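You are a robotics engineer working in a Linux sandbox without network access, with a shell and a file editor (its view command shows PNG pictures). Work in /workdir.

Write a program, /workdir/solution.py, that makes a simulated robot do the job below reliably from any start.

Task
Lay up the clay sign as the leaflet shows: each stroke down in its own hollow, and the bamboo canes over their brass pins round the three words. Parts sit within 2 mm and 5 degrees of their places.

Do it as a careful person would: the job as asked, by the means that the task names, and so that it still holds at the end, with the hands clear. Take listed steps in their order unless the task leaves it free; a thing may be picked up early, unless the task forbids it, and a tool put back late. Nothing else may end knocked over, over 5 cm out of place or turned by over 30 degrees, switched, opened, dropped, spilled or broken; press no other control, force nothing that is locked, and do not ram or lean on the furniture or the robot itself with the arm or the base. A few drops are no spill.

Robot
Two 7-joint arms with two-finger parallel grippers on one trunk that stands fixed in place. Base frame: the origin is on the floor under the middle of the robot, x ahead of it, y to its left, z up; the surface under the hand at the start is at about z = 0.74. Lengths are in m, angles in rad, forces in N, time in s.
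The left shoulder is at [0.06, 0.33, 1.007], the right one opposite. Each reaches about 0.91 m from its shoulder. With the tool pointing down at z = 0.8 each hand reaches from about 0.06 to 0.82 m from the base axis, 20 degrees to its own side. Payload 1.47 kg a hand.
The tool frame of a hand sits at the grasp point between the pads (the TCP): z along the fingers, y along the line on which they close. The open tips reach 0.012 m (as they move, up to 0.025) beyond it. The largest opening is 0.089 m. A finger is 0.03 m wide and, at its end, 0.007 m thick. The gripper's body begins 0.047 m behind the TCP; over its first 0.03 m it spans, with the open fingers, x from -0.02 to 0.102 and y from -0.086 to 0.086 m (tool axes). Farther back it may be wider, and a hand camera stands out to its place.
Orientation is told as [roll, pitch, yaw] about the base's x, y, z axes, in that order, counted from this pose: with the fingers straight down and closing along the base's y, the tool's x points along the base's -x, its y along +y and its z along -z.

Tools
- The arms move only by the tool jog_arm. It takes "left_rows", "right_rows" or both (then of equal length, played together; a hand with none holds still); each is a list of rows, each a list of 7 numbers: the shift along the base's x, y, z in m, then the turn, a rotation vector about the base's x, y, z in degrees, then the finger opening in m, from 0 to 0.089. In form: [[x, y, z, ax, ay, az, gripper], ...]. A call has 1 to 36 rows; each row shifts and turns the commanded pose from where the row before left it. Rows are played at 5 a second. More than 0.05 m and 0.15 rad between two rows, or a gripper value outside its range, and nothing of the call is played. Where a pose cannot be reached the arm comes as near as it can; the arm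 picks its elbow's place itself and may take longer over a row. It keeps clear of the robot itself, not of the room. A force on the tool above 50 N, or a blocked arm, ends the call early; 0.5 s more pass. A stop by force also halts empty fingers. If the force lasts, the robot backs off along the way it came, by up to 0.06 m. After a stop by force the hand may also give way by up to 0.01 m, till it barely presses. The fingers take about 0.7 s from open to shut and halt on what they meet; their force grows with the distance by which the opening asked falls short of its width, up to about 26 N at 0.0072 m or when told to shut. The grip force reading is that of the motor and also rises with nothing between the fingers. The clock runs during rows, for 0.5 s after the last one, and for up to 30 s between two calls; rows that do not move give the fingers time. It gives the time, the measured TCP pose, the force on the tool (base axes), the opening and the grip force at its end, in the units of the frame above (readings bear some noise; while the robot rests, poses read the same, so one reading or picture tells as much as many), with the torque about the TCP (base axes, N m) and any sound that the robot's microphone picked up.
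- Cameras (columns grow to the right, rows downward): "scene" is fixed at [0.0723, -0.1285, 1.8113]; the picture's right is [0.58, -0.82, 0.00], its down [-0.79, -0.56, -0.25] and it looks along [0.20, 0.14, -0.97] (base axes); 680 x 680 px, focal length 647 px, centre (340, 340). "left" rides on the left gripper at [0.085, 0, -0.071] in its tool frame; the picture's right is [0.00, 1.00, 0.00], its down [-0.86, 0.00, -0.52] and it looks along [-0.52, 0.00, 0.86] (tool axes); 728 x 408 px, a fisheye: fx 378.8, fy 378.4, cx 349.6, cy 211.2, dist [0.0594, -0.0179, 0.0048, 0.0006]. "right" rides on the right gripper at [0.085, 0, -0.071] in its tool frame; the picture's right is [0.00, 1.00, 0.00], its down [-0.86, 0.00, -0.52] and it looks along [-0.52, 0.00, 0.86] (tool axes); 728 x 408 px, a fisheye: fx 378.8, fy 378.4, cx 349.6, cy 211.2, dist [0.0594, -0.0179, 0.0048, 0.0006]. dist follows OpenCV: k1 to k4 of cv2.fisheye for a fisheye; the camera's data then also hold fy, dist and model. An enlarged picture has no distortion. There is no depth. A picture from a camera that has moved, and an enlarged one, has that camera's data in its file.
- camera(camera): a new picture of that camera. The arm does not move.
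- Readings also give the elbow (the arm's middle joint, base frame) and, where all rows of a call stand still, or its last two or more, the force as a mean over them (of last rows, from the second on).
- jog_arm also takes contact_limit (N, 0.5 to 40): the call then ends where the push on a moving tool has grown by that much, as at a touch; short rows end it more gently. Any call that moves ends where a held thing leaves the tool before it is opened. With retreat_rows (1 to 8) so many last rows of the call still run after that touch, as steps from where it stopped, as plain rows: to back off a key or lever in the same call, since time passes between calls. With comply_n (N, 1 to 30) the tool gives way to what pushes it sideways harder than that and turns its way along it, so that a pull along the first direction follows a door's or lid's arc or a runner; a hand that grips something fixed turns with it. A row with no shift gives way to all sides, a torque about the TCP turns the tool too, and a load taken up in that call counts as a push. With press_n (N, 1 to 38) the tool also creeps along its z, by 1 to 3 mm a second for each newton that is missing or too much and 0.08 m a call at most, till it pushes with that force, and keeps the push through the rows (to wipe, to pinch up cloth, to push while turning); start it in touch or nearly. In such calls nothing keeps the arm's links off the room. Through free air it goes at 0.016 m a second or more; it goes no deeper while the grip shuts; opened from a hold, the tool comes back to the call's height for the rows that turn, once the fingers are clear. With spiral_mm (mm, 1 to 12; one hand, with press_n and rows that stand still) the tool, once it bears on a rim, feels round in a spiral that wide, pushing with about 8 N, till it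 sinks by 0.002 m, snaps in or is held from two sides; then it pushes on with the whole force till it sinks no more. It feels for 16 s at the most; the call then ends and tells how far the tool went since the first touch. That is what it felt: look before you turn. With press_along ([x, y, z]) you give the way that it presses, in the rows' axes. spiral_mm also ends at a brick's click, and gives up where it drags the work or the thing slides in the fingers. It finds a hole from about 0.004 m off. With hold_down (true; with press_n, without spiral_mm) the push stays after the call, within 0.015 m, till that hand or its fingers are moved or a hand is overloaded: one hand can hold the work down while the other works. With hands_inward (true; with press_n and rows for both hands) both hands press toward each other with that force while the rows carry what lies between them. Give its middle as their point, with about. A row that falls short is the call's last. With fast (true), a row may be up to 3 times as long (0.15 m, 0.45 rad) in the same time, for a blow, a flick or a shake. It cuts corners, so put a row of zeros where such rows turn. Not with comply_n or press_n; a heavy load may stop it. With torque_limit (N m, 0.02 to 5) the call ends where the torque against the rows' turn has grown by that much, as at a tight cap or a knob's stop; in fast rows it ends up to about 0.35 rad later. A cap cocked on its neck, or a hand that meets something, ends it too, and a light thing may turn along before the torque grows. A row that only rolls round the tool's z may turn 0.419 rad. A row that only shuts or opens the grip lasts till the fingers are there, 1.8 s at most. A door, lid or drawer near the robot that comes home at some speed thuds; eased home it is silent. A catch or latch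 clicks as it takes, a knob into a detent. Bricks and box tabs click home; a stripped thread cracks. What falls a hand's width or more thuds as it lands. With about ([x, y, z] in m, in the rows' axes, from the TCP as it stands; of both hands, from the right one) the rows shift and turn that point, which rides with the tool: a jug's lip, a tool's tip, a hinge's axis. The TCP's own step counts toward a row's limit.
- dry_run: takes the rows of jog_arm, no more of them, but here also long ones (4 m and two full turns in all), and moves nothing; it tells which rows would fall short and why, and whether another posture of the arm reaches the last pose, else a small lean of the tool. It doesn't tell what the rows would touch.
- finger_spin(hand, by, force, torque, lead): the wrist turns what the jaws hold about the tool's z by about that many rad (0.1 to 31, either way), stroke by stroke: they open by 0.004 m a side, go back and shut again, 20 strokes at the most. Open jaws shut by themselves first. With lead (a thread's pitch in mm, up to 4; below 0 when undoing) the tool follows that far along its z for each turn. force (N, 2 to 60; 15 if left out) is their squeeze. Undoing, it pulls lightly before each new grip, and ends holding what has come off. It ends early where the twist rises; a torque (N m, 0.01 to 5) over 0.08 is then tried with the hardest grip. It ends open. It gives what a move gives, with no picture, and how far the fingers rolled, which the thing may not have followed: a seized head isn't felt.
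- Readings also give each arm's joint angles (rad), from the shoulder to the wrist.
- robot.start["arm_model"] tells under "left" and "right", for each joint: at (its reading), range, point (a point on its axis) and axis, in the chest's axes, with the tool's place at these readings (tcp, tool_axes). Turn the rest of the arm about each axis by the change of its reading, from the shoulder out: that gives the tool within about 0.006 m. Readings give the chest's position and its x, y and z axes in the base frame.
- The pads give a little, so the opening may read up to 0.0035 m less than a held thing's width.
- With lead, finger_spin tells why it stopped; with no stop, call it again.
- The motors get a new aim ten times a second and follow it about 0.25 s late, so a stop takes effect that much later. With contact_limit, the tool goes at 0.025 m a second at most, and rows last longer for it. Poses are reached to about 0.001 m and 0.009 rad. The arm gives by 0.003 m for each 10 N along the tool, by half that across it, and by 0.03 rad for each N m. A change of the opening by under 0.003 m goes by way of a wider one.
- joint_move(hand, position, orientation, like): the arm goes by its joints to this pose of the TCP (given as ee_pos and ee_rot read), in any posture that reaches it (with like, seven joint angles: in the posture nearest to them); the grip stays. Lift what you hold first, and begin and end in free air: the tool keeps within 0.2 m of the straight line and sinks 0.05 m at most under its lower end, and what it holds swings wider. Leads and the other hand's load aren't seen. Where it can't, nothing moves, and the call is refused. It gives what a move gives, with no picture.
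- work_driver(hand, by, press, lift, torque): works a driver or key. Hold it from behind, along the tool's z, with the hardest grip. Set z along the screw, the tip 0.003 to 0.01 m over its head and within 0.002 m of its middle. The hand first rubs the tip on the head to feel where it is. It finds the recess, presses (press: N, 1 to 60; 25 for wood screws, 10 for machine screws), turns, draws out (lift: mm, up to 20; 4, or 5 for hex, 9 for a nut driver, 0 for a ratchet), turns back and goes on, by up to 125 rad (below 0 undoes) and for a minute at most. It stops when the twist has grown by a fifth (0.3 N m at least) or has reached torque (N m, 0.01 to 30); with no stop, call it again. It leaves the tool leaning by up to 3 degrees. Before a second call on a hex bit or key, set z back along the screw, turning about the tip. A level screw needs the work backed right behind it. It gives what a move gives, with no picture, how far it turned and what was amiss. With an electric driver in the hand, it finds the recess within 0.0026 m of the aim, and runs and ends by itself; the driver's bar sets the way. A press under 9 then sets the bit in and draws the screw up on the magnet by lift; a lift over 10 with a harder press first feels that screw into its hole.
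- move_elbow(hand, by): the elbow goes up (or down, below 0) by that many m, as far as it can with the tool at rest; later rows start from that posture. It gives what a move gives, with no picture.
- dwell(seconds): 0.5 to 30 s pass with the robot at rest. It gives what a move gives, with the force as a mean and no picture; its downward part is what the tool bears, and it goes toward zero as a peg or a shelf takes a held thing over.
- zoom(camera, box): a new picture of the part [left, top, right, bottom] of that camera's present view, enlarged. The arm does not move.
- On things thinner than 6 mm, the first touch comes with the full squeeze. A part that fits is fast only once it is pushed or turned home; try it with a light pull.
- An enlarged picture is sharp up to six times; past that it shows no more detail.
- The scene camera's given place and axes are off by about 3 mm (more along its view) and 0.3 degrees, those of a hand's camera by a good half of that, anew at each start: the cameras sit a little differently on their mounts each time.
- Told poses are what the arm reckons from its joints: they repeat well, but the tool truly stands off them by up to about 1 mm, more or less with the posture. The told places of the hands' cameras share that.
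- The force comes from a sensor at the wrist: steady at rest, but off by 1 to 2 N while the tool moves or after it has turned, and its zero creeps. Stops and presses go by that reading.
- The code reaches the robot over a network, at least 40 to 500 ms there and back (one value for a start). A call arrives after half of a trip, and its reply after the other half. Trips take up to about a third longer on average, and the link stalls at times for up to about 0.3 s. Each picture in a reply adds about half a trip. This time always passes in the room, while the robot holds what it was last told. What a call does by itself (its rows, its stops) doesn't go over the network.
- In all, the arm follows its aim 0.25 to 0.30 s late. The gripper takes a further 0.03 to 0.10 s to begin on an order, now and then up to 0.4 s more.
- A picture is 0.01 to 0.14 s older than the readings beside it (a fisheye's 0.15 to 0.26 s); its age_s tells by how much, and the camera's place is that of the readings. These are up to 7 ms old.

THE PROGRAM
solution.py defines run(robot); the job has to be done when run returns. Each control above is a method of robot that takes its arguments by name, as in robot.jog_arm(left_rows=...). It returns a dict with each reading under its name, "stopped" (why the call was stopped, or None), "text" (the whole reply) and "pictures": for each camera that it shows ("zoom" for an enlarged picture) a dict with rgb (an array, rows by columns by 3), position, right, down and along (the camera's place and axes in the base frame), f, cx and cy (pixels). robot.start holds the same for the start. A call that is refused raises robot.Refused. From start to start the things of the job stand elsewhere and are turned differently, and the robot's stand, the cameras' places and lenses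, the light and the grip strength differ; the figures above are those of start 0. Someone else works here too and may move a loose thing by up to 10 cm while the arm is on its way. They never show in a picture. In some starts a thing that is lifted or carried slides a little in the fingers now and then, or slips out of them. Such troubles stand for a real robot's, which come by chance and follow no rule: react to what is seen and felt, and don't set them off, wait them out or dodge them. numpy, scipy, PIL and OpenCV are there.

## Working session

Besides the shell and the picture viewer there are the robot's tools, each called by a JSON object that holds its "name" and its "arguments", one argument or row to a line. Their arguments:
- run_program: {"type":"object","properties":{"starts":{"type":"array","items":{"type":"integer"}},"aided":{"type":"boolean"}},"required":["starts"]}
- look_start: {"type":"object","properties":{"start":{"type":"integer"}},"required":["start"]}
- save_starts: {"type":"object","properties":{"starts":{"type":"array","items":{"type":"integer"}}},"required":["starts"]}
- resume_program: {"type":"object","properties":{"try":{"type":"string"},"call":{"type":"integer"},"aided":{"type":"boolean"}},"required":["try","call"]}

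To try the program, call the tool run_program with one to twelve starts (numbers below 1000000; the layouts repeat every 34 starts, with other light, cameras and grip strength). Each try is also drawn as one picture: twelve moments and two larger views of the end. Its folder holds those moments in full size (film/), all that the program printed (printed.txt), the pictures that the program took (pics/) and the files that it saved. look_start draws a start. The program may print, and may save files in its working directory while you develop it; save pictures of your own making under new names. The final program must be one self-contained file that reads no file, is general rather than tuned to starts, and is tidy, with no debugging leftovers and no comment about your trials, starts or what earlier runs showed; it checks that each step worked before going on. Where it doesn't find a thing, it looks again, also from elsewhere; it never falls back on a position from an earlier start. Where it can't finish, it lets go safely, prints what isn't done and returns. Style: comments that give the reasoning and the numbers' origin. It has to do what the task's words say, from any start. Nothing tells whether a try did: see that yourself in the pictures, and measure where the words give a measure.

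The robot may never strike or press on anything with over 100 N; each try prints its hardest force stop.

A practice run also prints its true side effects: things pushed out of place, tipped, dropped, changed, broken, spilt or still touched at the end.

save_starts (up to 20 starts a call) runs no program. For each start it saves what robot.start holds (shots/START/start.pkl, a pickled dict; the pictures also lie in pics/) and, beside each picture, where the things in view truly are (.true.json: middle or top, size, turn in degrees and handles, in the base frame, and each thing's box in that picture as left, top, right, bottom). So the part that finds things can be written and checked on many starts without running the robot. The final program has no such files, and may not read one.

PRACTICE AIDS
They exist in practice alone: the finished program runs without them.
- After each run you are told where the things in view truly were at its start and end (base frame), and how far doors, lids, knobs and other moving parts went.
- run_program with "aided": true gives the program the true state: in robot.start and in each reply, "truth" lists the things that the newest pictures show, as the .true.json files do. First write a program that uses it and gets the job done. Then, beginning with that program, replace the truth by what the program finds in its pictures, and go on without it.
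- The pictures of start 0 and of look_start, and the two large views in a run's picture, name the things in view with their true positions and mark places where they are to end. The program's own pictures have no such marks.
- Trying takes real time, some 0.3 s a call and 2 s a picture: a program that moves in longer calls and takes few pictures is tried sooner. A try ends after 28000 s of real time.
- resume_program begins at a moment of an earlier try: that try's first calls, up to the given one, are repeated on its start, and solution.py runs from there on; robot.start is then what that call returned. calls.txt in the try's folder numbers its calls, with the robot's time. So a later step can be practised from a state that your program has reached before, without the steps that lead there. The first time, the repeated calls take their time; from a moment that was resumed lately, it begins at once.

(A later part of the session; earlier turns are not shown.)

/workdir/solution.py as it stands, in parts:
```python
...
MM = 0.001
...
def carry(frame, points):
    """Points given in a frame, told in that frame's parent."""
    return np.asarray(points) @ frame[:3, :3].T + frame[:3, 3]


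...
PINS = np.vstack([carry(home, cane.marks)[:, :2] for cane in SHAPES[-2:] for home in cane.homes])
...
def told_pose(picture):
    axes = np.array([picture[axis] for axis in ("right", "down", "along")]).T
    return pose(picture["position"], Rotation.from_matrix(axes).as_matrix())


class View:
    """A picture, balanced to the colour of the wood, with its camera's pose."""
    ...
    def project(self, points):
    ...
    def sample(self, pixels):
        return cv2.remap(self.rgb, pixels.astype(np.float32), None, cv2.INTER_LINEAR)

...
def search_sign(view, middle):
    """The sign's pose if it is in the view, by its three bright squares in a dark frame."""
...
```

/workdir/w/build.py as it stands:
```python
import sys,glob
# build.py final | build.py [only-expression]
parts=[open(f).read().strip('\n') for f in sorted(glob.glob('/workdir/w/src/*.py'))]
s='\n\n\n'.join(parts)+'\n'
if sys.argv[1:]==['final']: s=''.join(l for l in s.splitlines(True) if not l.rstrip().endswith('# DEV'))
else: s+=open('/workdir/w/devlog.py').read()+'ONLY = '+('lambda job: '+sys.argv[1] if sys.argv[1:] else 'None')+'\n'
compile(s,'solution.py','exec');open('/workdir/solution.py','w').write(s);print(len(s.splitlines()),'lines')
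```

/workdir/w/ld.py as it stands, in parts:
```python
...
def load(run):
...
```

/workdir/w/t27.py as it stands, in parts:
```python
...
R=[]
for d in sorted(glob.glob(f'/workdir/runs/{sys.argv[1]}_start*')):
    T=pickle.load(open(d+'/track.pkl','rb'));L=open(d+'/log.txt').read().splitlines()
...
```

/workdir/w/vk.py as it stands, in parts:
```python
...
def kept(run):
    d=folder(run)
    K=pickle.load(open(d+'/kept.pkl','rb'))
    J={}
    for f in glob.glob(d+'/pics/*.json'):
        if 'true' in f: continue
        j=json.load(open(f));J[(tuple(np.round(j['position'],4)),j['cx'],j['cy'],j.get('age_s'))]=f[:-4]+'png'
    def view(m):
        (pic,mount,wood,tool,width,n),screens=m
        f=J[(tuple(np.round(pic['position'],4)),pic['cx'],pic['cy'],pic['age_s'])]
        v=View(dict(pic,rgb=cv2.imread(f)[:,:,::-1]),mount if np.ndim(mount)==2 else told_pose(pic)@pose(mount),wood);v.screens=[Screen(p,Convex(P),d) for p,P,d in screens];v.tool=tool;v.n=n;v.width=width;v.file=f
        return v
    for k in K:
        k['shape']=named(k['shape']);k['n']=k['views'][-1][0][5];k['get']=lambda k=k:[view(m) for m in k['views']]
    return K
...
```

{"name": "run_program", "arguments": {
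  "starts": [1009,2022,3050,4113,5247,6381,7412,8575,9630,10777,11858,12999]
}}

```text
start 1009: the program ran to its end; ended at 636 s after 382 calls; force stops 0; side effects: none; picture: runs/015_start1009/film.png
truly, at the start (base frame, m): three-square sign middle [0.575, 0.11, 0.756], turned -90.0 degrees; long straight green stroke middle [0.494, 0.475, 0.753], turned 20.0 degrees; angled green stroke middle [0.569, 0.366, 0.753], turned -60.0 degrees; short straight green stroke middle [0.652, 0.394, 0.753], turned -31.0 degrees; hooked blue stroke middle [0.486, -0.285, 0.753], turned 112.0 degrees; angled blue stroke middle [0.454, 0.397, 0.753], turned 43.0 degrees; short blue stroke middle [0.489, -0.221, 0.753], turned 149.0 degrees; curved blue stroke middle [0.81, 0.423, 0.747], turned -66.0 degrees; drop red stroke middle [0.604, -0.238, 0.753], turned 107.0 degrees; short red stroke middle [0.391, 0.41, 0.753], turned 104.0 degrees; long curved red stroke middle [0.63, -0.169, 0.753], turned -125.0 degrees; curved red stroke middle [0.572, -0.31, 0.747], turned 96.0 degrees; short bamboo cane middle [0.46, 0.255, 0.753], turned -90.0 degrees; short bamboo cane middle [0.46, 0.11, 0.753], turned -90.0 degrees; short bamboo cane middle [0.46, -0.035, 0.753], turned -90.0 degrees; short bamboo cane middle [0.336, -0.176, 0.753], turned 88.0 degrees
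truly, at the end (base frame, m): three-square sign middle [0.577, 0.109, 0.756], turned -90.0 degrees; long straight green stroke middle [0.586, 0.236, 0.76], turned -90.0 degrees; angled green stroke middle [0.565, 0.242, 0.76], turned -90.0 degrees; short straight green stroke middle [0.565, 0.2, 0.76], turned -90.0 degrees; hooked blue stroke middle [0.576, 0.114, 0.76], turned -90.0 degrees; angled blue stroke middle [0.575, 0.135, 0.76], turned -90.0 degrees; short blue stroke middle [0.599, 0.083, 0.76], turned -90.0 degrees; curved blue stroke middle [0.562, 0.081, 0.76], turned -89.0 degrees; drop red stroke middle [0.587, 0.012, 0.76], turned -90.0 degrees; short red stroke middle [0.597, -0.047, 0.76], turned -90.0 degrees; long curved red stroke middle [0.579, 0.001, 0.76], turned -90.0 degrees; curved red stroke middle [0.554, -0.043, 0.76], turned -90.0 degrees; short bamboo cane middle [0.577, 0.298, 0.76], turned 0.0 degrees; short bamboo cane middle [0.577, 0.172, 0.76], turned 0.0 degrees; short bamboo cane middle [0.577, 0.047, 0.76], turned 0.0 degrees; short bamboo cane middle [0.578, -0.08, 0.76], turned -180.0 degrees
angled blue stroke: it isn't where it was; looking again
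The sign is laid up.

start 2022: the program ran to its end; ended at 820 s after 462 calls; force stops 0; side effects: none; picture: runs/015_start2022/film.png
truly, at the start (base frame, m): three-square sign middle [0.525, 0.21, 0.756], turned -90.0 degrees; long straight green stroke middle [0.466, 0.542, 0.753], turned -107.0 degrees; angled green stroke middle [0.419, 0.476, 0.753], turned 41.0 degrees; short straight green stroke middle [0.277, 0.356, 0.751], turned 156.0 degrees; hooked blue stroke middle [0.315, -0.092, 0.754], turned -143.0 degrees; angled blue stroke middle [0.277, 0.467, 0.751], turned 4.0 degrees; short blue stroke middle [0.485, -0.169, 0.754], turned 144.0 degrees; curved blue stroke middle [0.614, 0.548, 0.753], turned 170.0 degrees; drop red stroke middle [0.46, -0.084, 0.754], turned -10.0 degrees; short red stroke middle [0.527, 0.54, 0.753], turned 93.0 degrees; long curved red stroke middle [0.58, -0.069, 0.754], turned -125.0 degrees; curved red stroke middle [0.49, -0.242, 0.747], turned -149.0 degrees; short bamboo cane middle [0.41, 0.355, 0.753], turned -90.0 degrees; short bamboo cane middle [0.29, 0.176, 0.753], turned -88.0 degrees; short bamboo cane middle [0.41, 0.065, 0.754], turned -90.0 degrees; short bamboo cane middle [0.338, -0.2, 0.753], turned 56.0 degrees
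truly, at the end (base frame, m): three-square sign middle [0.525, 0.209, 0.756], turned -90.0 degrees; long straight green stroke middle [0.535, 0.335, 0.76], turned -90.0 degrees; angled green stroke middle [0.514, 0.341, 0.76], turned -90.0 degrees; short straight green stroke middle [0.513, 0.3, 0.76], turned 90.0 degrees; hooked blue stroke middle [0.524, 0.213, 0.76], turned -90.0 degrees; angled blue stroke middle [0.523, 0.234, 0.76], turned -91.0 degrees; short blue stroke middle [0.547, 0.183, 0.76], turned -90.0 degrees; curved blue stroke middle [0.511, 0.18, 0.76], turned -90.0 degrees; drop red stroke middle [0.536, 0.112, 0.76], turned -90.0 degrees; short red stroke middle [0.544, 0.053, 0.76], turned -90.0 degrees; long curved red stroke middle [0.527, 0.101, 0.76], turned -90.0 degrees; curved red stroke middle [0.502, 0.058, 0.76], turned -90.0 degrees; short bamboo cane middle [0.526, 0.398, 0.76], turned 0.0 degrees; short bamboo cane middle [0.525, 0.146, 0.76], turned 0.0 degrees; short bamboo cane middle [0.526, 0.272, 0.76], turned 0.0 degrees; short bamboo cane middle [0.525, 0.02, 0.76], turned 0.0 degrees
short cane: it doesn't seem to lie right; looking again
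short cane: something is in the fingers' way; looking again
short cane: something is in the fingers' way; looking again
short cane: something is in the fingers' way; looking again
The sign is laid up.

start 3050: the program ran to its end; ended at 961 s after 459 calls; force stops 0; side effects: none; picture: runs/015_start3050/film.png
truly, at the start (base frame, m): three-square sign middle [0.525, 0.21, 0.756], turned -90.0 degrees; long straight green stroke middle [0.383, 0.553, 0.753], turned 90.0 degrees; angled green stroke middle [0.554, 0.507, 0.753], turned -108.0 degrees; short straight green stroke middle [0.722, 0.458, 0.747], turned -49.0 degrees; hooked blue stroke middle [0.464, -0.086, 0.754], turned 87.0 degrees; angled blue stroke middle [0.299, 0.557, 0.753], turned -170.0 degrees; short blue stroke middle [0.418, -0.195, 0.752], turned -103.0 degrees; curved blue stroke middle [0.463, 0.578, 0.753], turned -137.0 degrees; drop red stroke middle [0.47, -0.205, 0.747], turned 0.0 degrees; short red stroke middle [0.399, 0.625, 0.745], turned 0.0 degrees; long curved red stroke middle [0.58, -0.069, 0.754], turned -125.0 degrees; curved red stroke middle [0.344, -0.211, 0.747], turned 176.0 degrees; short bamboo cane middle [0.276, 0.388, 0.751], turned -100.0 degrees; short bamboo cane middle [0.41, 0.21, 0.754], turned -90.0 degrees; short bamboo cane middle [0.404, -0.025, 0.754], turned 13.0 degrees; short bamboo cane middle [0.264, -0.09, 0.746], turned -98.0 degrees
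truly, at the end (base frame, m): three-square sign middle [0.529, 0.209, 0.756], turned -90.0 degrees; long straight green stroke middle [0.537, 0.336, 0.76], turned 90.0 degrees; angled green stroke middle [0.516, 0.342, 0.76], turned -90.0 degrees; short straight green stroke middle [0.516, 0.3, 0.76], turned -90.0 degrees; hooked blue stroke middle [0.527, 0.214, 0.76], turned -90.0 degrees; angled blue stroke middle [0.526, 0.235, 0.76], turned -90.0 degrees; short blue stroke middle [0.551, 0.184, 0.761], turned -90.0 degrees; curved blue stroke middle [0.514, 0.181, 0.761], turned -90.0 degrees; drop red stroke middle [0.539, 0.113, 0.761], turned -90.0 degrees; short red stroke middle [0.549, 0.053, 0.761], turned -90.0 degrees; long curved red stroke middle [0.531, 0.102, 0.761], turned -90.0 degrees; curved red stroke middle [0.506, 0.058, 0.761], turned -90.0 degrees; short bamboo cane middle [0.528, 0.272, 0.76], turned -179.0 degrees; short bamboo cane middle [0.527, 0.398, 0.76], turned 0.0 degrees; short bamboo cane middle [0.529, 0.146, 0.761], turned 0.0 degrees; short bamboo cane middle [0.53, 0.021, 0.761], turned -180.0 degrees
short cane: it isn't where it was; looking again
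The sign is laid up.

start 4113: the program ran to its end; ended at 668 s after 409 calls; force stops 1, the hardest at 50 N; side effects: none; picture: runs/015_start4113/film.png
truly, at the start (base frame, m): three-square sign middle [0.475, 0.11, 0.756], turned -90.0 degrees; long straight green stroke middle [0.482, 0.361, 0.753], turned -95.0 degrees; angled green stroke middle [0.359, 0.372, 0.753], turned -82.0 degrees; short straight green stroke middle [0.704, 0.458, 0.747], turned -21.0 degrees; hooked blue stroke middle [0.361, -0.213, 0.753], turned -69.0 degrees; angled blue stroke middle [0.49, 0.445, 0.753], turned 25.0 degrees; short blue stroke middle [0.351, -0.132, 0.753], turned 140.0 degrees; curved blue stroke middle [0.586, 0.382, 0.751], turned 84.0 degrees; drop red stroke middle [0.356, -0.268, 0.753], turned -18.0 degrees; short red stroke middle [0.236, 0.315, 0.753], turned -131.0 degrees; long curved red stroke middle [0.468, -0.288, 0.753], turned 112.0 degrees; curved red stroke middle [0.237, -0.216, 0.753], turned 36.0 degrees; short bamboo cane middle [0.36, 0.255, 0.753], turned -90.0 degrees; short bamboo cane middle [0.36, 0.11, 0.753], turned -90.0 degrees; short bamboo cane middle [0.36, -0.035, 0.753], turned -90.0 degrees; short bamboo cane middle [0.264, -0.303, 0.751], turned -35.0 degrees
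truly, at the end (base frame, m): three-square sign middle [0.476, 0.11, 0.756], turned -90.0 degrees; long straight green stroke middle [0.486, 0.236, 0.76], turned -90.0 degrees; angled green stroke middle [0.464, 0.243, 0.76], turned -90.0 degrees; short straight green stroke middle [0.464, 0.201, 0.76], turned -90.0 degrees; hooked blue stroke middle [0.475, 0.115, 0.76], turned -90.0 degrees; angled blue stroke middle [0.474, 0.136, 0.76], turned -91.0 degrees; short blue stroke middle [0.498, 0.083, 0.76], turned -89.0 degrees; curved blue stroke middle [0.462, 0.081, 0.76], turned -90.0 degrees; drop red stroke middle [0.486, 0.013, 0.76], turned -89.0 degrees; short red stroke middle [0.496, -0.046, 0.76], turned -90.0 degrees; long curved red stroke middle [0.478, 0.002, 0.76], turned -90.0 degrees; curved red stroke middle [0.454, -0.041, 0.76], turned -90.0 degrees; short bamboo cane middle [0.476, 0.299, 0.76], turned 0.0 degrees; short bamboo cane middle [0.476, 0.173, 0.76], turned 0.0 degrees; short bamboo cane middle [0.476, 0.047, 0.76], turned 0.0 degrees; short bamboo cane middle [0.477, -0.079, 0.761], turned 180.0 degrees
short green stroke: stopped in row 1 (left hand): the force on the tool passed its limit at 50 N (the readings are from after the stop); the commanded pose is now the measured one; looking again
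hooked blue stroke: something is in the fingers' way; looking again
The sign is laid up.

start 5247: the program ran to its end; ended at 600 s after 372 calls; force stops 0; side effects: none; picture: runs/015_start5247/film.png
truly, at the start (base frame, m): three-square sign middle [0.525, 0.11, 0.756], turned -90.0 degrees; long straight green stroke middle [0.293, 0.388, 0.753], turned -175.0 degrees; angled green stroke middle [0.489, 0.379, 0.753], turned -55.0 degrees; short straight green stroke middle [0.409, 0.473, 0.753], turned 112.0 degrees; hooked blue stroke middle [0.434, -0.149, 0.753], turned -60.0 degrees; angled blue stroke middle [0.366, 0.404, 0.753], turned 1.0 degrees; short blue stroke middle [0.53, -0.247, 0.753], turned -65.0 degrees; curved blue stroke middle [0.636, 0.424, 0.751], turned 62.0 degrees; drop red stroke middle [0.271, -0.091, 0.747], turned -120.0 degrees; short red stroke middle [0.555, 0.497, 0.753], turned 76.0 degrees; long curved red stroke middle [0.58, -0.169, 0.753], turned -125.0 degrees; curved red stroke middle [0.448, -0.246, 0.753], turned -74.0 degrees; short bamboo cane middle [0.41, 0.255, 0.753], turned -90.0 degrees; short bamboo cane middle [0.41, 0.11, 0.753], turned -90.0 degrees; short bamboo cane middle [0.401, -0.282, 0.753], turned 87.0 degrees; short bamboo cane middle [0.33, -0.196, 0.753], turned 114.0 degrees
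truly, at the end (base frame, m): three-square sign middle [0.525, 0.109, 0.756], turned -90.0 degrees; long straight green stroke middle [0.535, 0.236, 0.76], turned 90.0 degrees; angled green stroke middle [0.514, 0.242, 0.76], turned -90.0 degrees; short straight green stroke middle [0.513, 0.2, 0.76], turned 90.0 degrees; hooked blue stroke middle [0.524, 0.114, 0.76], turned -90.0 degrees; angled blue stroke middle [0.523, 0.135, 0.76], turned -90.0 degrees; short blue stroke middle [0.547, 0.083, 0.76], turned -89.0 degrees; curved blue stroke middle [0.511, 0.081, 0.76], turned -90.0 degrees; drop red stroke middle [0.536, 0.012, 0.761], turned -89.0 degrees; short red stroke middle [0.545, -0.047, 0.761], turned -89.0 degrees; long curved red stroke middle [0.527, 0.002, 0.761], turned -90.0 degrees; curved red stroke middle [0.502, -0.042, 0.761], turned -90.0 degrees; short bamboo cane middle [0.525, 0.299, 0.76], turned 0.0 degrees; short bamboo cane middle [0.525, 0.172, 0.76], turned 0.0 degrees; short bamboo cane middle [0.525, -0.08, 0.761], turned 0.0 degrees; short bamboo cane middle [0.526, 0.046, 0.761], turned 180.0 degrees
angled green stroke: the fingers missed it; looking again
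short cane: it doesn't seem to lie right; looking again
The sign is laid up.

start 6381: the program ran to its end; ended at 631 s after 368 calls; force stops 0; side effects: none; picture: runs/015_start6381/film.png
truly, at the start (base frame, m): three-square sign middle [0.575, 0.11, 0.756], turned -90.0 degrees; long straight green stroke middle [0.494, 0.475, 0.753], turned 20.0 degrees; angled green stroke middle [0.569, 0.366, 0.753], turned -60.0 degrees; short straight green stroke middle [0.652, 0.394, 0.753], turned -31.0 degrees; hooked blue stroke middle [0.486, -0.285, 0.753], turned 112.0 degrees; angled blue stroke middle [0.454, 0.397, 0.753], turned 43.0 degrees; short blue stroke middle [0.489, -0.221, 0.753], turned 149.0 degrees; curved blue stroke middle [0.81, 0.423, 0.747], turned -66.0 degrees; drop red stroke middle [0.604, -0.238, 0.753], turned 108.0 degrees; short red stroke middle [0.391, 0.41, 0.753], turned 104.0 degrees; long curved red stroke middle [0.63, -0.169, 0.753], turned -125.0 degrees; curved red stroke middle [0.572, -0.31, 0.747], turned 96.0 degrees; short bamboo cane middle [0.46, 0.255, 0.753], turned -90.0 degrees; short bamboo cane middle [0.46, 0.11, 0.753], turned -90.0 degrees; short bamboo cane middle [0.46, -0.035, 0.753], turned -90.0 degrees; short bamboo cane middle [0.336, -0.176, 0.753], turned 88.0 degrees
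truly, at the end (base frame, m): three-square sign middle [0.576, 0.11, 0.756], turned -90.0 degrees; long straight green stroke middle [0.586, 0.236, 0.76], turned -90.0 degrees; angled green stroke middle [0.564, 0.243, 0.76], turned -90.0 degrees; short straight green stroke middle [0.564, 0.201, 0.76], turned -90.0 degrees; hooked blue stroke middle [0.575, 0.114, 0.76], turned -89.0 degrees; angled blue stroke middle [0.573, 0.136, 0.76], turned -90.0 degrees; short blue stroke middle [0.598, 0.084, 0.761], turned -90.0 degrees; curved blue stroke middle [0.561, 0.081, 0.761], turned -90.0 degrees; drop red stroke middle [0.585, 0.013, 0.761], turned -90.0 degrees; short red stroke middle [0.595, -0.047, 0.761], turned -90.0 degrees; long curved red stroke middle [0.577, 0.002, 0.761], turned -90.0 degrees; curved red stroke middle [0.553, -0.041, 0.761], turned -90.0 degrees; short bamboo cane middle [0.576, 0.299, 0.76], turned -180.0 degrees; short bamboo cane middle [0.576, 0.173, 0.76], turned 0.0 degrees; short bamboo cane middle [0.576, 0.047, 0.761], turned 0.0 degrees; short bamboo cane middle [0.575, -0.079, 0.761], turned 180.0 degrees
angled blue stroke: it isn't where it was; looking again
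The sign is laid up.

start 7412: the program ran to its end; ended at 748 s after 392 calls; force stops 0; side effects: none; picture: runs/015_start7412/film.png
truly, at the start (base frame, m): three-square sign middle [0.475, 0.11, 0.756], turned -90.0 degrees; long straight green stroke middle [0.321, 0.448, 0.753], turned -16.0 degrees; angled green stroke middle [0.594, 0.472, 0.75], turned -37.0 degrees; short straight green stroke middle [0.639, 0.384, 0.747], turned 139.0 degrees; hooked blue stroke middle [0.36, -0.166, 0.754], turned -94.0 degrees; angled blue stroke middle [0.426, 0.37, 0.753], turned 22.0 degrees; short blue stroke middle [0.468, -0.27, 0.754], turned 13.0 degrees; curved blue stroke middle [0.515, 0.42, 0.753], turned 108.0 degrees; drop red stroke middle [0.265, -0.252, 0.754], turned 124.0 degrees; short red stroke middle [0.395, 0.478, 0.753], turned 106.0 degrees; long curved red stroke middle [0.388, -0.241, 0.754], turned 41.0 degrees; curved red stroke middle [0.282, -0.309, 0.747], turned -112.0 degrees; short bamboo cane middle [0.36, 0.255, 0.753], turned -90.0 degrees; short bamboo cane middle [0.36, 0.11, 0.753], turned -90.0 degrees; short bamboo cane middle [0.36, -0.035, 0.754], turned -90.0 degrees; short bamboo cane middle [0.262, -0.166, 0.754], turned 130.0 degrees
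truly, at the end (base frame, m): three-square sign middle [0.478, 0.109, 0.756], turned -90.0 degrees; long straight green stroke middle [0.487, 0.236, 0.76], turned -90.0 degrees; angled green stroke middle [0.466, 0.242, 0.76], turned -90.0 degrees; short straight green stroke middle [0.465, 0.2, 0.76], turned 90.0 degrees; hooked blue stroke middle [0.478, 0.115, 0.76], turned -89.0 degrees; angled blue stroke middle [0.477, 0.135, 0.76], turned -90.0 degrees; short blue stroke middle [0.501, 0.084, 0.76], turned -89.0 degrees; curved blue stroke middle [0.464, 0.08, 0.76], turned -89.0 degrees; drop red stroke middle [0.489, 0.013, 0.76], turned -89.0 degrees; short red stroke middle [0.499, -0.047, 0.76], turned -89.0 degrees; long curved red stroke middle [0.481, 0.002, 0.76], turned -90.0 degrees; curved red stroke middle [0.456, -0.042, 0.76], turned -89.0 degrees; short bamboo cane middle [0.477, 0.298, 0.76], turned 0.0 degrees; short bamboo cane middle [0.478, 0.173, 0.76], turned 0.0 degrees; short bamboo cane middle [0.479, 0.047, 0.76], turned 0.0 degrees; short bamboo cane middle [0.479, -0.079, 0.76], turned -180.0 degrees
short cane: it doesn't seem to lie right; looking again
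long cane: the left arm fell short; looking again
The sign is laid up.

start 8575: the program ran to its end; ended at 617 s after 369 calls; force stops 0; side effects: none; picture: runs/015_start8575/film.png
truly, at the start (base frame, m): three-square sign middle [0.475, 0.11, 0.756], turned -90.0 degrees; long straight green stroke middle [0.463, 0.464, 0.753], turned 92.0 degrees; angled green stroke middle [0.395, 0.374, 0.753], turned -104.0 degrees; short straight green stroke middle [0.531, 0.363, 0.753], turned -114.0 degrees; hooked blue stroke middle [0.438, -0.306, 0.75], turned 81.0 degrees; angled blue stroke middle [0.559, 0.474, 0.753], turned 86.0 degrees; short blue stroke middle [0.476, -0.24, 0.754], turned 82.0 degrees; curved blue stroke middle [0.267, 0.452, 0.753], turned 103.0 degrees; drop red stroke middle [0.365, -0.067, 0.754], turned -84.0 degrees; short red stroke middle [0.463, 0.415, 0.753], turned 166.0 degrees; long curved red stroke middle [0.53, -0.169, 0.754], turned -125.0 degrees; curved red stroke middle [0.353, -0.319, 0.747], turned -144.0 degrees; short bamboo cane middle [0.36, 0.255, 0.753], turned -90.0 degrees; short bamboo cane middle [0.36, 0.11, 0.753], turned -90.0 degrees; short bamboo cane middle [0.349, -0.131, 0.754], turned -15.0 degrees; short bamboo cane middle [0.272, -0.247, 0.754], turned 48.0 degrees
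truly, at the end (base frame, m): three-square sign middle [0.476, 0.11, 0.756], turned -90.0 degrees; long straight green stroke middle [0.486, 0.236, 0.76], turned 90.0 degrees; angled green stroke middle [0.464, 0.243, 0.76], turned -90.0 degrees; short straight green stroke middle [0.463, 0.201, 0.76], turned -90.0 degrees; hooked blue stroke middle [0.475, 0.114, 0.76], turned -90.0 degrees; angled blue stroke middle [0.474, 0.135, 0.76], turned -90.0 degrees; short blue stroke middle [0.498, 0.084, 0.76], turned -90.0 degrees; curved blue stroke middle [0.462, 0.081, 0.76], turned -91.0 degrees; drop red stroke middle [0.486, 0.013, 0.761], turned -90.0 degrees; short red stroke middle [0.496, -0.047, 0.761], turned -90.0 degrees; long curved red stroke middle [0.478, 0.002, 0.761], turned -90.0 degrees; curved red stroke middle [0.453, -0.041, 0.761], turned -91.0 degrees; short bamboo cane middle [0.476, 0.299, 0.76], turned 0.0 degrees; short bamboo cane middle [0.476, 0.173, 0.76], turned 0.0 degrees; short bamboo cane middle [0.476, 0.047, 0.761], turned 0.0 degrees; short bamboo cane middle [0.476, -0.079, 0.761], turned 0.0 degrees
short blue stroke: it isn't where it was; looking again
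short red stroke: it has swivelled in the fingers; looking again
The sign is laid up.

start 9630: the program ran to its end; ended at 747 s after 403 calls; force stops 0; side effects: none; picture: runs/015_start9630/film.png
truly, at the start (base frame, m): three-square sign middle [0.525, 0.11, 0.756], turned -90.0 degrees; long straight green stroke middle [0.577, 0.475, 0.753], turned -92.0 degrees; angled green stroke middle [0.445, 0.374, 0.753], turned -104.0 degrees; short straight green stroke middle [0.274, 0.252, 0.747], turned -174.0 degrees; hooked blue stroke middle [0.407, -0.075, 0.753], turned 163.0 degrees; angled blue stroke middle [0.438, 0.476, 0.753], turned -172.0 degrees; short blue stroke middle [0.502, -0.264, 0.754], turned -172.0 degrees; curved blue stroke middle [0.379, 0.411, 0.753], turned 75.0 degrees; drop red stroke middle [0.501, -0.176, 0.754], turned -57.0 degrees; short red stroke middle [0.534, 0.369, 0.753], turned 53.0 degrees; long curved red stroke middle [0.58, -0.169, 0.754], turned -124.0 degrees; curved red stroke middle [0.377, -0.323, 0.747], turned -135.0 degrees; short bamboo cane middle [0.324, 0.514, 0.752], turned -143.0 degrees; short bamboo cane middle [0.41, 0.11, 0.753], turned -90.0 degrees; short bamboo cane middle [0.454, -0.25, 0.754], turned 103.0 degrees; short bamboo cane middle [0.288, -0.186, 0.754], turned -67.0 degrees
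truly, at the end (base frame, m): three-square sign middle [0.525, 0.109, 0.756], turned -90.0 degrees; long straight green stroke middle [0.536, 0.235, 0.76], turned -90.0 degrees; angled green stroke middle [0.513, 0.243, 0.76], turned -90.0 degrees; short straight green stroke middle [0.513, 0.2, 0.76], turned -91.0 degrees; hooked blue stroke middle [0.524, 0.115, 0.76], turned -90.0 degrees; angled blue stroke middle [0.523, 0.135, 0.76], turned -90.0 degrees; short blue stroke middle [0.548, 0.083, 0.76], turned -89.0 degrees; curved blue stroke middle [0.511, 0.081, 0.76], turned -91.0 degrees; drop red stroke middle [0.536, 0.013, 0.761], turned -90.0 degrees; short red stroke middle [0.545, -0.047, 0.761], turned -91.0 degrees; long curved red stroke middle [0.527, 0.001, 0.761], turned -90.0 degrees; curved red stroke middle [0.501, -0.042, 0.761], turned -90.0 degrees; short bamboo cane middle [0.526, 0.173, 0.76], turned 180.0 degrees; short bamboo cane middle [0.525, 0.299, 0.76], turned 0.0 degrees; short bamboo cane middle [0.526, 0.047, 0.76], turned 180.0 degrees; short bamboo cane middle [0.525, -0.079, 0.761], turned 0.0 degrees
curved blue stroke: it slipped out of the fingers; looking again
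long cane: stopped in row 5 (left hand): the held thing left the tool; the commanded pose is now the measured one; looking again
long cane: it slipped out of the fingers; looking again
The sign is laid up.

start 10777: the program ran to its end; ended at 738 s after 433 calls; force stops 0; side effects: none; picture: runs/015_start10777/film.png
truly, at the start (base frame, m): three-square sign middle [0.475, 0.11, 0.756], turned -90.0 degrees; long straight green stroke middle [0.482, 0.361, 0.753], turned -95.0 degrees; angled green stroke middle [0.359, 0.372, 0.753], turned -82.0 degrees; short straight green stroke middle [0.704, 0.458, 0.747], turned -21.0 degrees; hooked blue stroke middle [0.361, -0.213, 0.753], turned -69.0 degrees; angled blue stroke middle [0.49, 0.445, 0.753], turned 25.0 degrees; short blue stroke middle [0.351, -0.132, 0.753], turned 140.0 degrees; curved blue stroke middle [0.586, 0.382, 0.751], turned 84.0 degrees; drop red stroke middle [0.356, -0.268, 0.753], turned -18.0 degrees; short red stroke middle [0.236, 0.315, 0.753], turned -131.0 degrees; long curved red stroke middle [0.468, -0.288, 0.753], turned 112.0 degrees; curved red stroke middle [0.237, -0.216, 0.753], turned 36.0 degrees; short bamboo cane middle [0.36, 0.255, 0.753], turned -90.0 degrees; short bamboo cane middle [0.36, 0.11, 0.753], turned -90.0 degrees; short bamboo cane middle [0.36, -0.035, 0.753], turned -90.0 degrees; short bamboo cane middle [0.264, -0.303, 0.752], turned -35.0 degrees
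truly, at the end (base frame, m): three-square sign middle [0.477, 0.11, 0.756], turned -90.0 degrees; long straight green stroke middle [0.487, 0.236, 0.76], turned -89.0 degrees; angled green stroke middle [0.464, 0.243, 0.76], turned -90.0 degrees; short straight green stroke middle [0.464, 0.201, 0.76], turned -89.0 degrees; hooked blue stroke middle [0.476, 0.115, 0.76], turned -90.0 degrees; angled blue stroke middle [0.475, 0.135, 0.76], turned -91.0 degrees; short blue stroke middle [0.499, 0.084, 0.76], turned -89.0 degrees; curved blue stroke middle [0.463, 0.081, 0.76], turned -90.0 degrees; drop red stroke middle [0.488, 0.013, 0.76], turned -90.0 degrees; short red stroke middle [0.497, -0.046, 0.76], turned -90.0 degrees; long curved red stroke middle [0.479, 0.002, 0.76], turned -90.0 degrees; curved red stroke middle [0.455, -0.041, 0.76], turned -89.0 degrees; short bamboo cane middle [0.476, 0.299, 0.76], turned -179.0 degrees; short bamboo cane middle [0.477, 0.173, 0.76], turned 0.0 degrees; short bamboo cane middle [0.478, 0.047, 0.76], turned 0.0 degrees; short bamboo cane middle [0.479, -0.079, 0.76], turned -180.0 degrees
short cane: it isn't where it was; looking again
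The sign is laid up.

start 11858: the program ran to its end; ended at 740 s after 420 calls; force stops 0; side effects: none; picture: runs/015_start11858/film.png
truly, at the start (base frame, m): three-square sign middle [0.475, 0.11, 0.756], turned -90.0 degrees; long straight green stroke middle [0.627, 0.397, 0.747], turned -73.0 degrees; angled green stroke middle [0.606, 0.47, 0.75], turned -147.0 degrees; short straight green stroke middle [0.328, 0.415, 0.753], turned -106.0 degrees; hooked blue stroke middle [0.36, -0.166, 0.754], turned -94.0 degrees; angled blue stroke middle [0.404, 0.505, 0.754], turned -8.0 degrees; short blue stroke middle [0.394, -0.314, 0.747], turned -99.0 degrees; curved blue stroke middle [0.547, 0.39, 0.753], turned 133.0 degrees; drop red stroke middle [0.256, -0.215, 0.754], turned -31.0 degrees; short red stroke middle [0.25, 0.504, 0.753], turned 16.0 degrees; long curved red stroke middle [0.53, -0.169, 0.754], turned -125.0 degrees; curved red stroke middle [0.341, -0.315, 0.748], turned 30.0 degrees; short bamboo cane middle [0.36, 0.255, 0.753], turned -90.0 degrees; short bamboo cane middle [0.36, 0.11, 0.753], turned -90.0 degrees; short bamboo cane middle [0.288, -0.166, 0.754], turned 91.0 degrees; short bamboo cane middle [0.436, -0.246, 0.754], turned -166.0 degrees
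truly, at the end (base frame, m): three-square sign middle [0.477, 0.11, 0.756], turned -90.0 degrees; long straight green stroke middle [0.487, 0.236, 0.76], turned -90.0 degrees; angled green stroke middle [0.465, 0.243, 0.76], turned -90.0 degrees; short straight green stroke middle [0.465, 0.201, 0.76], turned -90.0 degrees; hooked blue stroke middle [0.476, 0.115, 0.76], turned -90.0 degrees; angled blue stroke middle [0.475, 0.136, 0.76], turned -89.0 degrees; short blue stroke middle [0.5, 0.084, 0.76], turned -90.0 degrees; curved blue stroke middle [0.464, 0.082, 0.76], turned -91.0 degrees; drop red stroke middle [0.488, 0.013, 0.76], turned -90.0 degrees; short red stroke middle [0.497, -0.046, 0.76], turned -90.0 degrees; long curved red stroke middle [0.479, 0.002, 0.76], turned -90.0 degrees; curved red stroke middle [0.455, -0.041, 0.76], turned -90.0 degrees; short bamboo cane middle [0.477, 0.299, 0.76], turned 0.0 degrees; short bamboo cane middle [0.477, 0.172, 0.76], turned 0.0 degrees; short bamboo cane middle [0.478, -0.079, 0.761], turned -180.0 degrees; short bamboo cane middle [0.478, 0.047, 0.76], turned -180.0 degrees
short cane: it isn't where it was; looking again
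long cane: the sign is not to be found; looking again
The sign is laid up.

start 12999: the program ran to its end; ended at 602 s after 369 calls; force stops 0; side effects: none; picture: runs/015_start12999/film.png
truly, at the start (base frame, m): three-square sign middle [0.525, 0.11, 0.756], turned -90.0 degrees; long straight green stroke middle [0.293, 0.388, 0.753], turned -175.0 degrees; angled green stroke middle [0.489, 0.379, 0.753], turned -55.0 degrees; short straight green stroke middle [0.409, 0.473, 0.753], turned 112.0 degrees; hooked blue stroke middle [0.434, -0.149, 0.753], turned -60.0 degrees; angled blue stroke middle [0.366, 0.404, 0.753], turned 1.0 degrees; short blue stroke middle [0.53, -0.247, 0.753], turned -65.0 degrees; curved blue stroke middle [0.636, 0.424, 0.751], turned 61.0 degrees; drop red stroke middle [0.27, -0.091, 0.747], turned -121.0 degrees; short red stroke middle [0.555, 0.497, 0.753], turned 76.0 degrees; long curved red stroke middle [0.58, -0.17, 0.753], turned -125.0 degrees; curved red stroke middle [0.448, -0.246, 0.753], turned -74.0 degrees; short bamboo cane middle [0.41, 0.255, 0.753], turned -90.0 degrees; short bamboo cane middle [0.41, 0.11, 0.753], turned -90.0 degrees; short bamboo cane middle [0.401, -0.282, 0.753], turned 87.0 degrees; short bamboo cane middle [0.33, -0.196, 0.753], turned 114.0 degrees
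truly, at the end (base frame, m): three-square sign middle [0.527, 0.109, 0.756], turned -90.0 degrees; long straight green stroke middle [0.536, 0.236, 0.76], turned 90.0 degrees; angled green stroke middle [0.514, 0.243, 0.76], turned -90.0 degrees; short straight green stroke middle [0.514, 0.201, 0.76], turned 90.0 degrees; hooked blue stroke middle [0.525, 0.115, 0.76], turned -90.0 degrees; angled blue stroke middle [0.524, 0.135, 0.76], turned -90.0 degrees; short blue stroke middle [0.549, 0.084, 0.76], turned -90.0 degrees; curved blue stroke middle [0.513, 0.082, 0.761], turned -90.0 degrees; drop red stroke middle [0.537, 0.013, 0.761], turned -90.0 degrees; short red stroke middle [0.546, -0.047, 0.761], turned -90.0 degrees; long curved red stroke middle [0.528, 0.002, 0.761], turned -90.0 degrees; curved red stroke middle [0.504, -0.042, 0.761], turned -89.0 degrees; short bamboo cane middle [0.527, 0.298, 0.76], turned 0.0 degrees; short bamboo cane middle [0.527, 0.173, 0.76], turned 0.0 degrees; short bamboo cane middle [0.527, -0.079, 0.761], turned 0.0 degrees; short bamboo cane middle [0.527, 0.047, 0.761], turned -180.0 degrees
The sign is laid up.
```

```bash
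cd /workdir/w && cp ../solution.py solution_v5.py && cp -r src src_v5 && cat > fin.py <<'EOF'
"""Last picture of each try, redrawn as a map of the sign."""
from vk import *
ims=[]
for d in sorted(glob.glob(f'/workdir/runs/{sys.argv[1]}_start*'),key=lambda d:int(d.split('start')[-1])):
    f=sorted(x for x in glob.glob(d+'/pics/*.json') if 'true' not in x)
    for g in f[::-1]:
        j=json.load(open(g))
        if 1.02<j['position'][2]<1.045 and j.get('model')!='fisheye': break
    v=View(dict(j,rgb=cv2.imread(g[:-4]+'png')[:,:,::-1]),told_pose(j));s=search_sign(v,np.array([.5,0,.759]))
    if s is None: s=min(search_sign.fits,key=lambda f:f.misfit).pose
    xx,yy=np.meshgrid(np.linspace(-.215,.215,430),np.linspace(.088,-.088,176))
    im=np.uint8(np.clip(v.sample(v.project(carry(s,np.dstack([xx,yy,xx*0+.014]))))*1.15,0,255)).copy()
    for x,y in PINS: cv2.circle(im,(int(16*(x/MM+214.5)),int(16*(87.5-y/MM))),16*6,(255,0,255),1,cv2.LINE_AA,4)
    cv2.putText(im,d.split('start')[-1]+('' if g==f[-1] else '*'),(2,12),0,.42,(255,255,255),1,cv2.LINE_AA);ims.append(im)
while len(ims)%3: ims.append(ims[0]*0)
cv2.imwrite('m.png',np.vstack([np.hstack(ims[i:i+3]) for i in range(0,len(ims),3)])[:,:,::-1])
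EOF
python fin.py 015; sed -n '60,63p' ../runs/015_start4113/calls.txt | cut -c1-300; ls ../runs/015_start4113/pics | head -5
```

```text
60 64.0 s zoom
61 65.7 s jog_arm
62 68.3 s jog_arm
63 69.8 s jog_arm
000_left.json
000_left.png
000_right.json
000_right.png
000_scene.json
```

View /workdir/w/m.png

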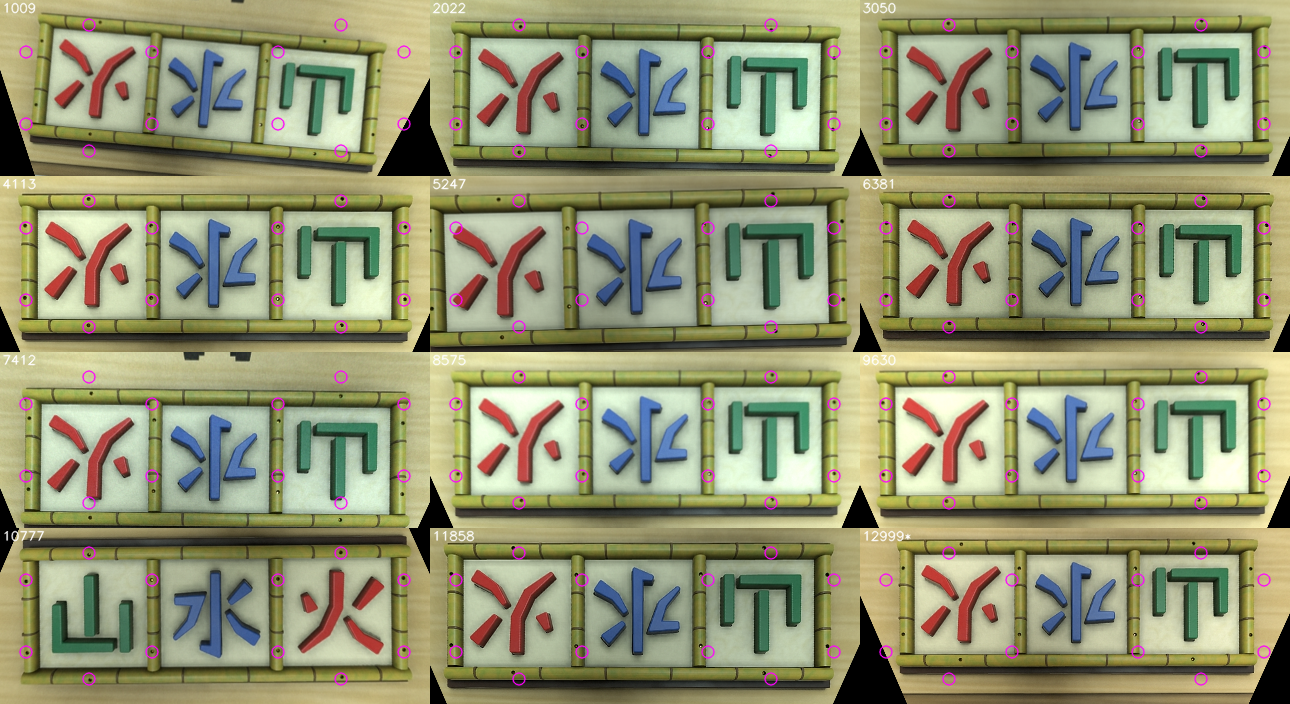

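```bash
cd /workdir/w && python build.py
```

```text
2102 lines
```

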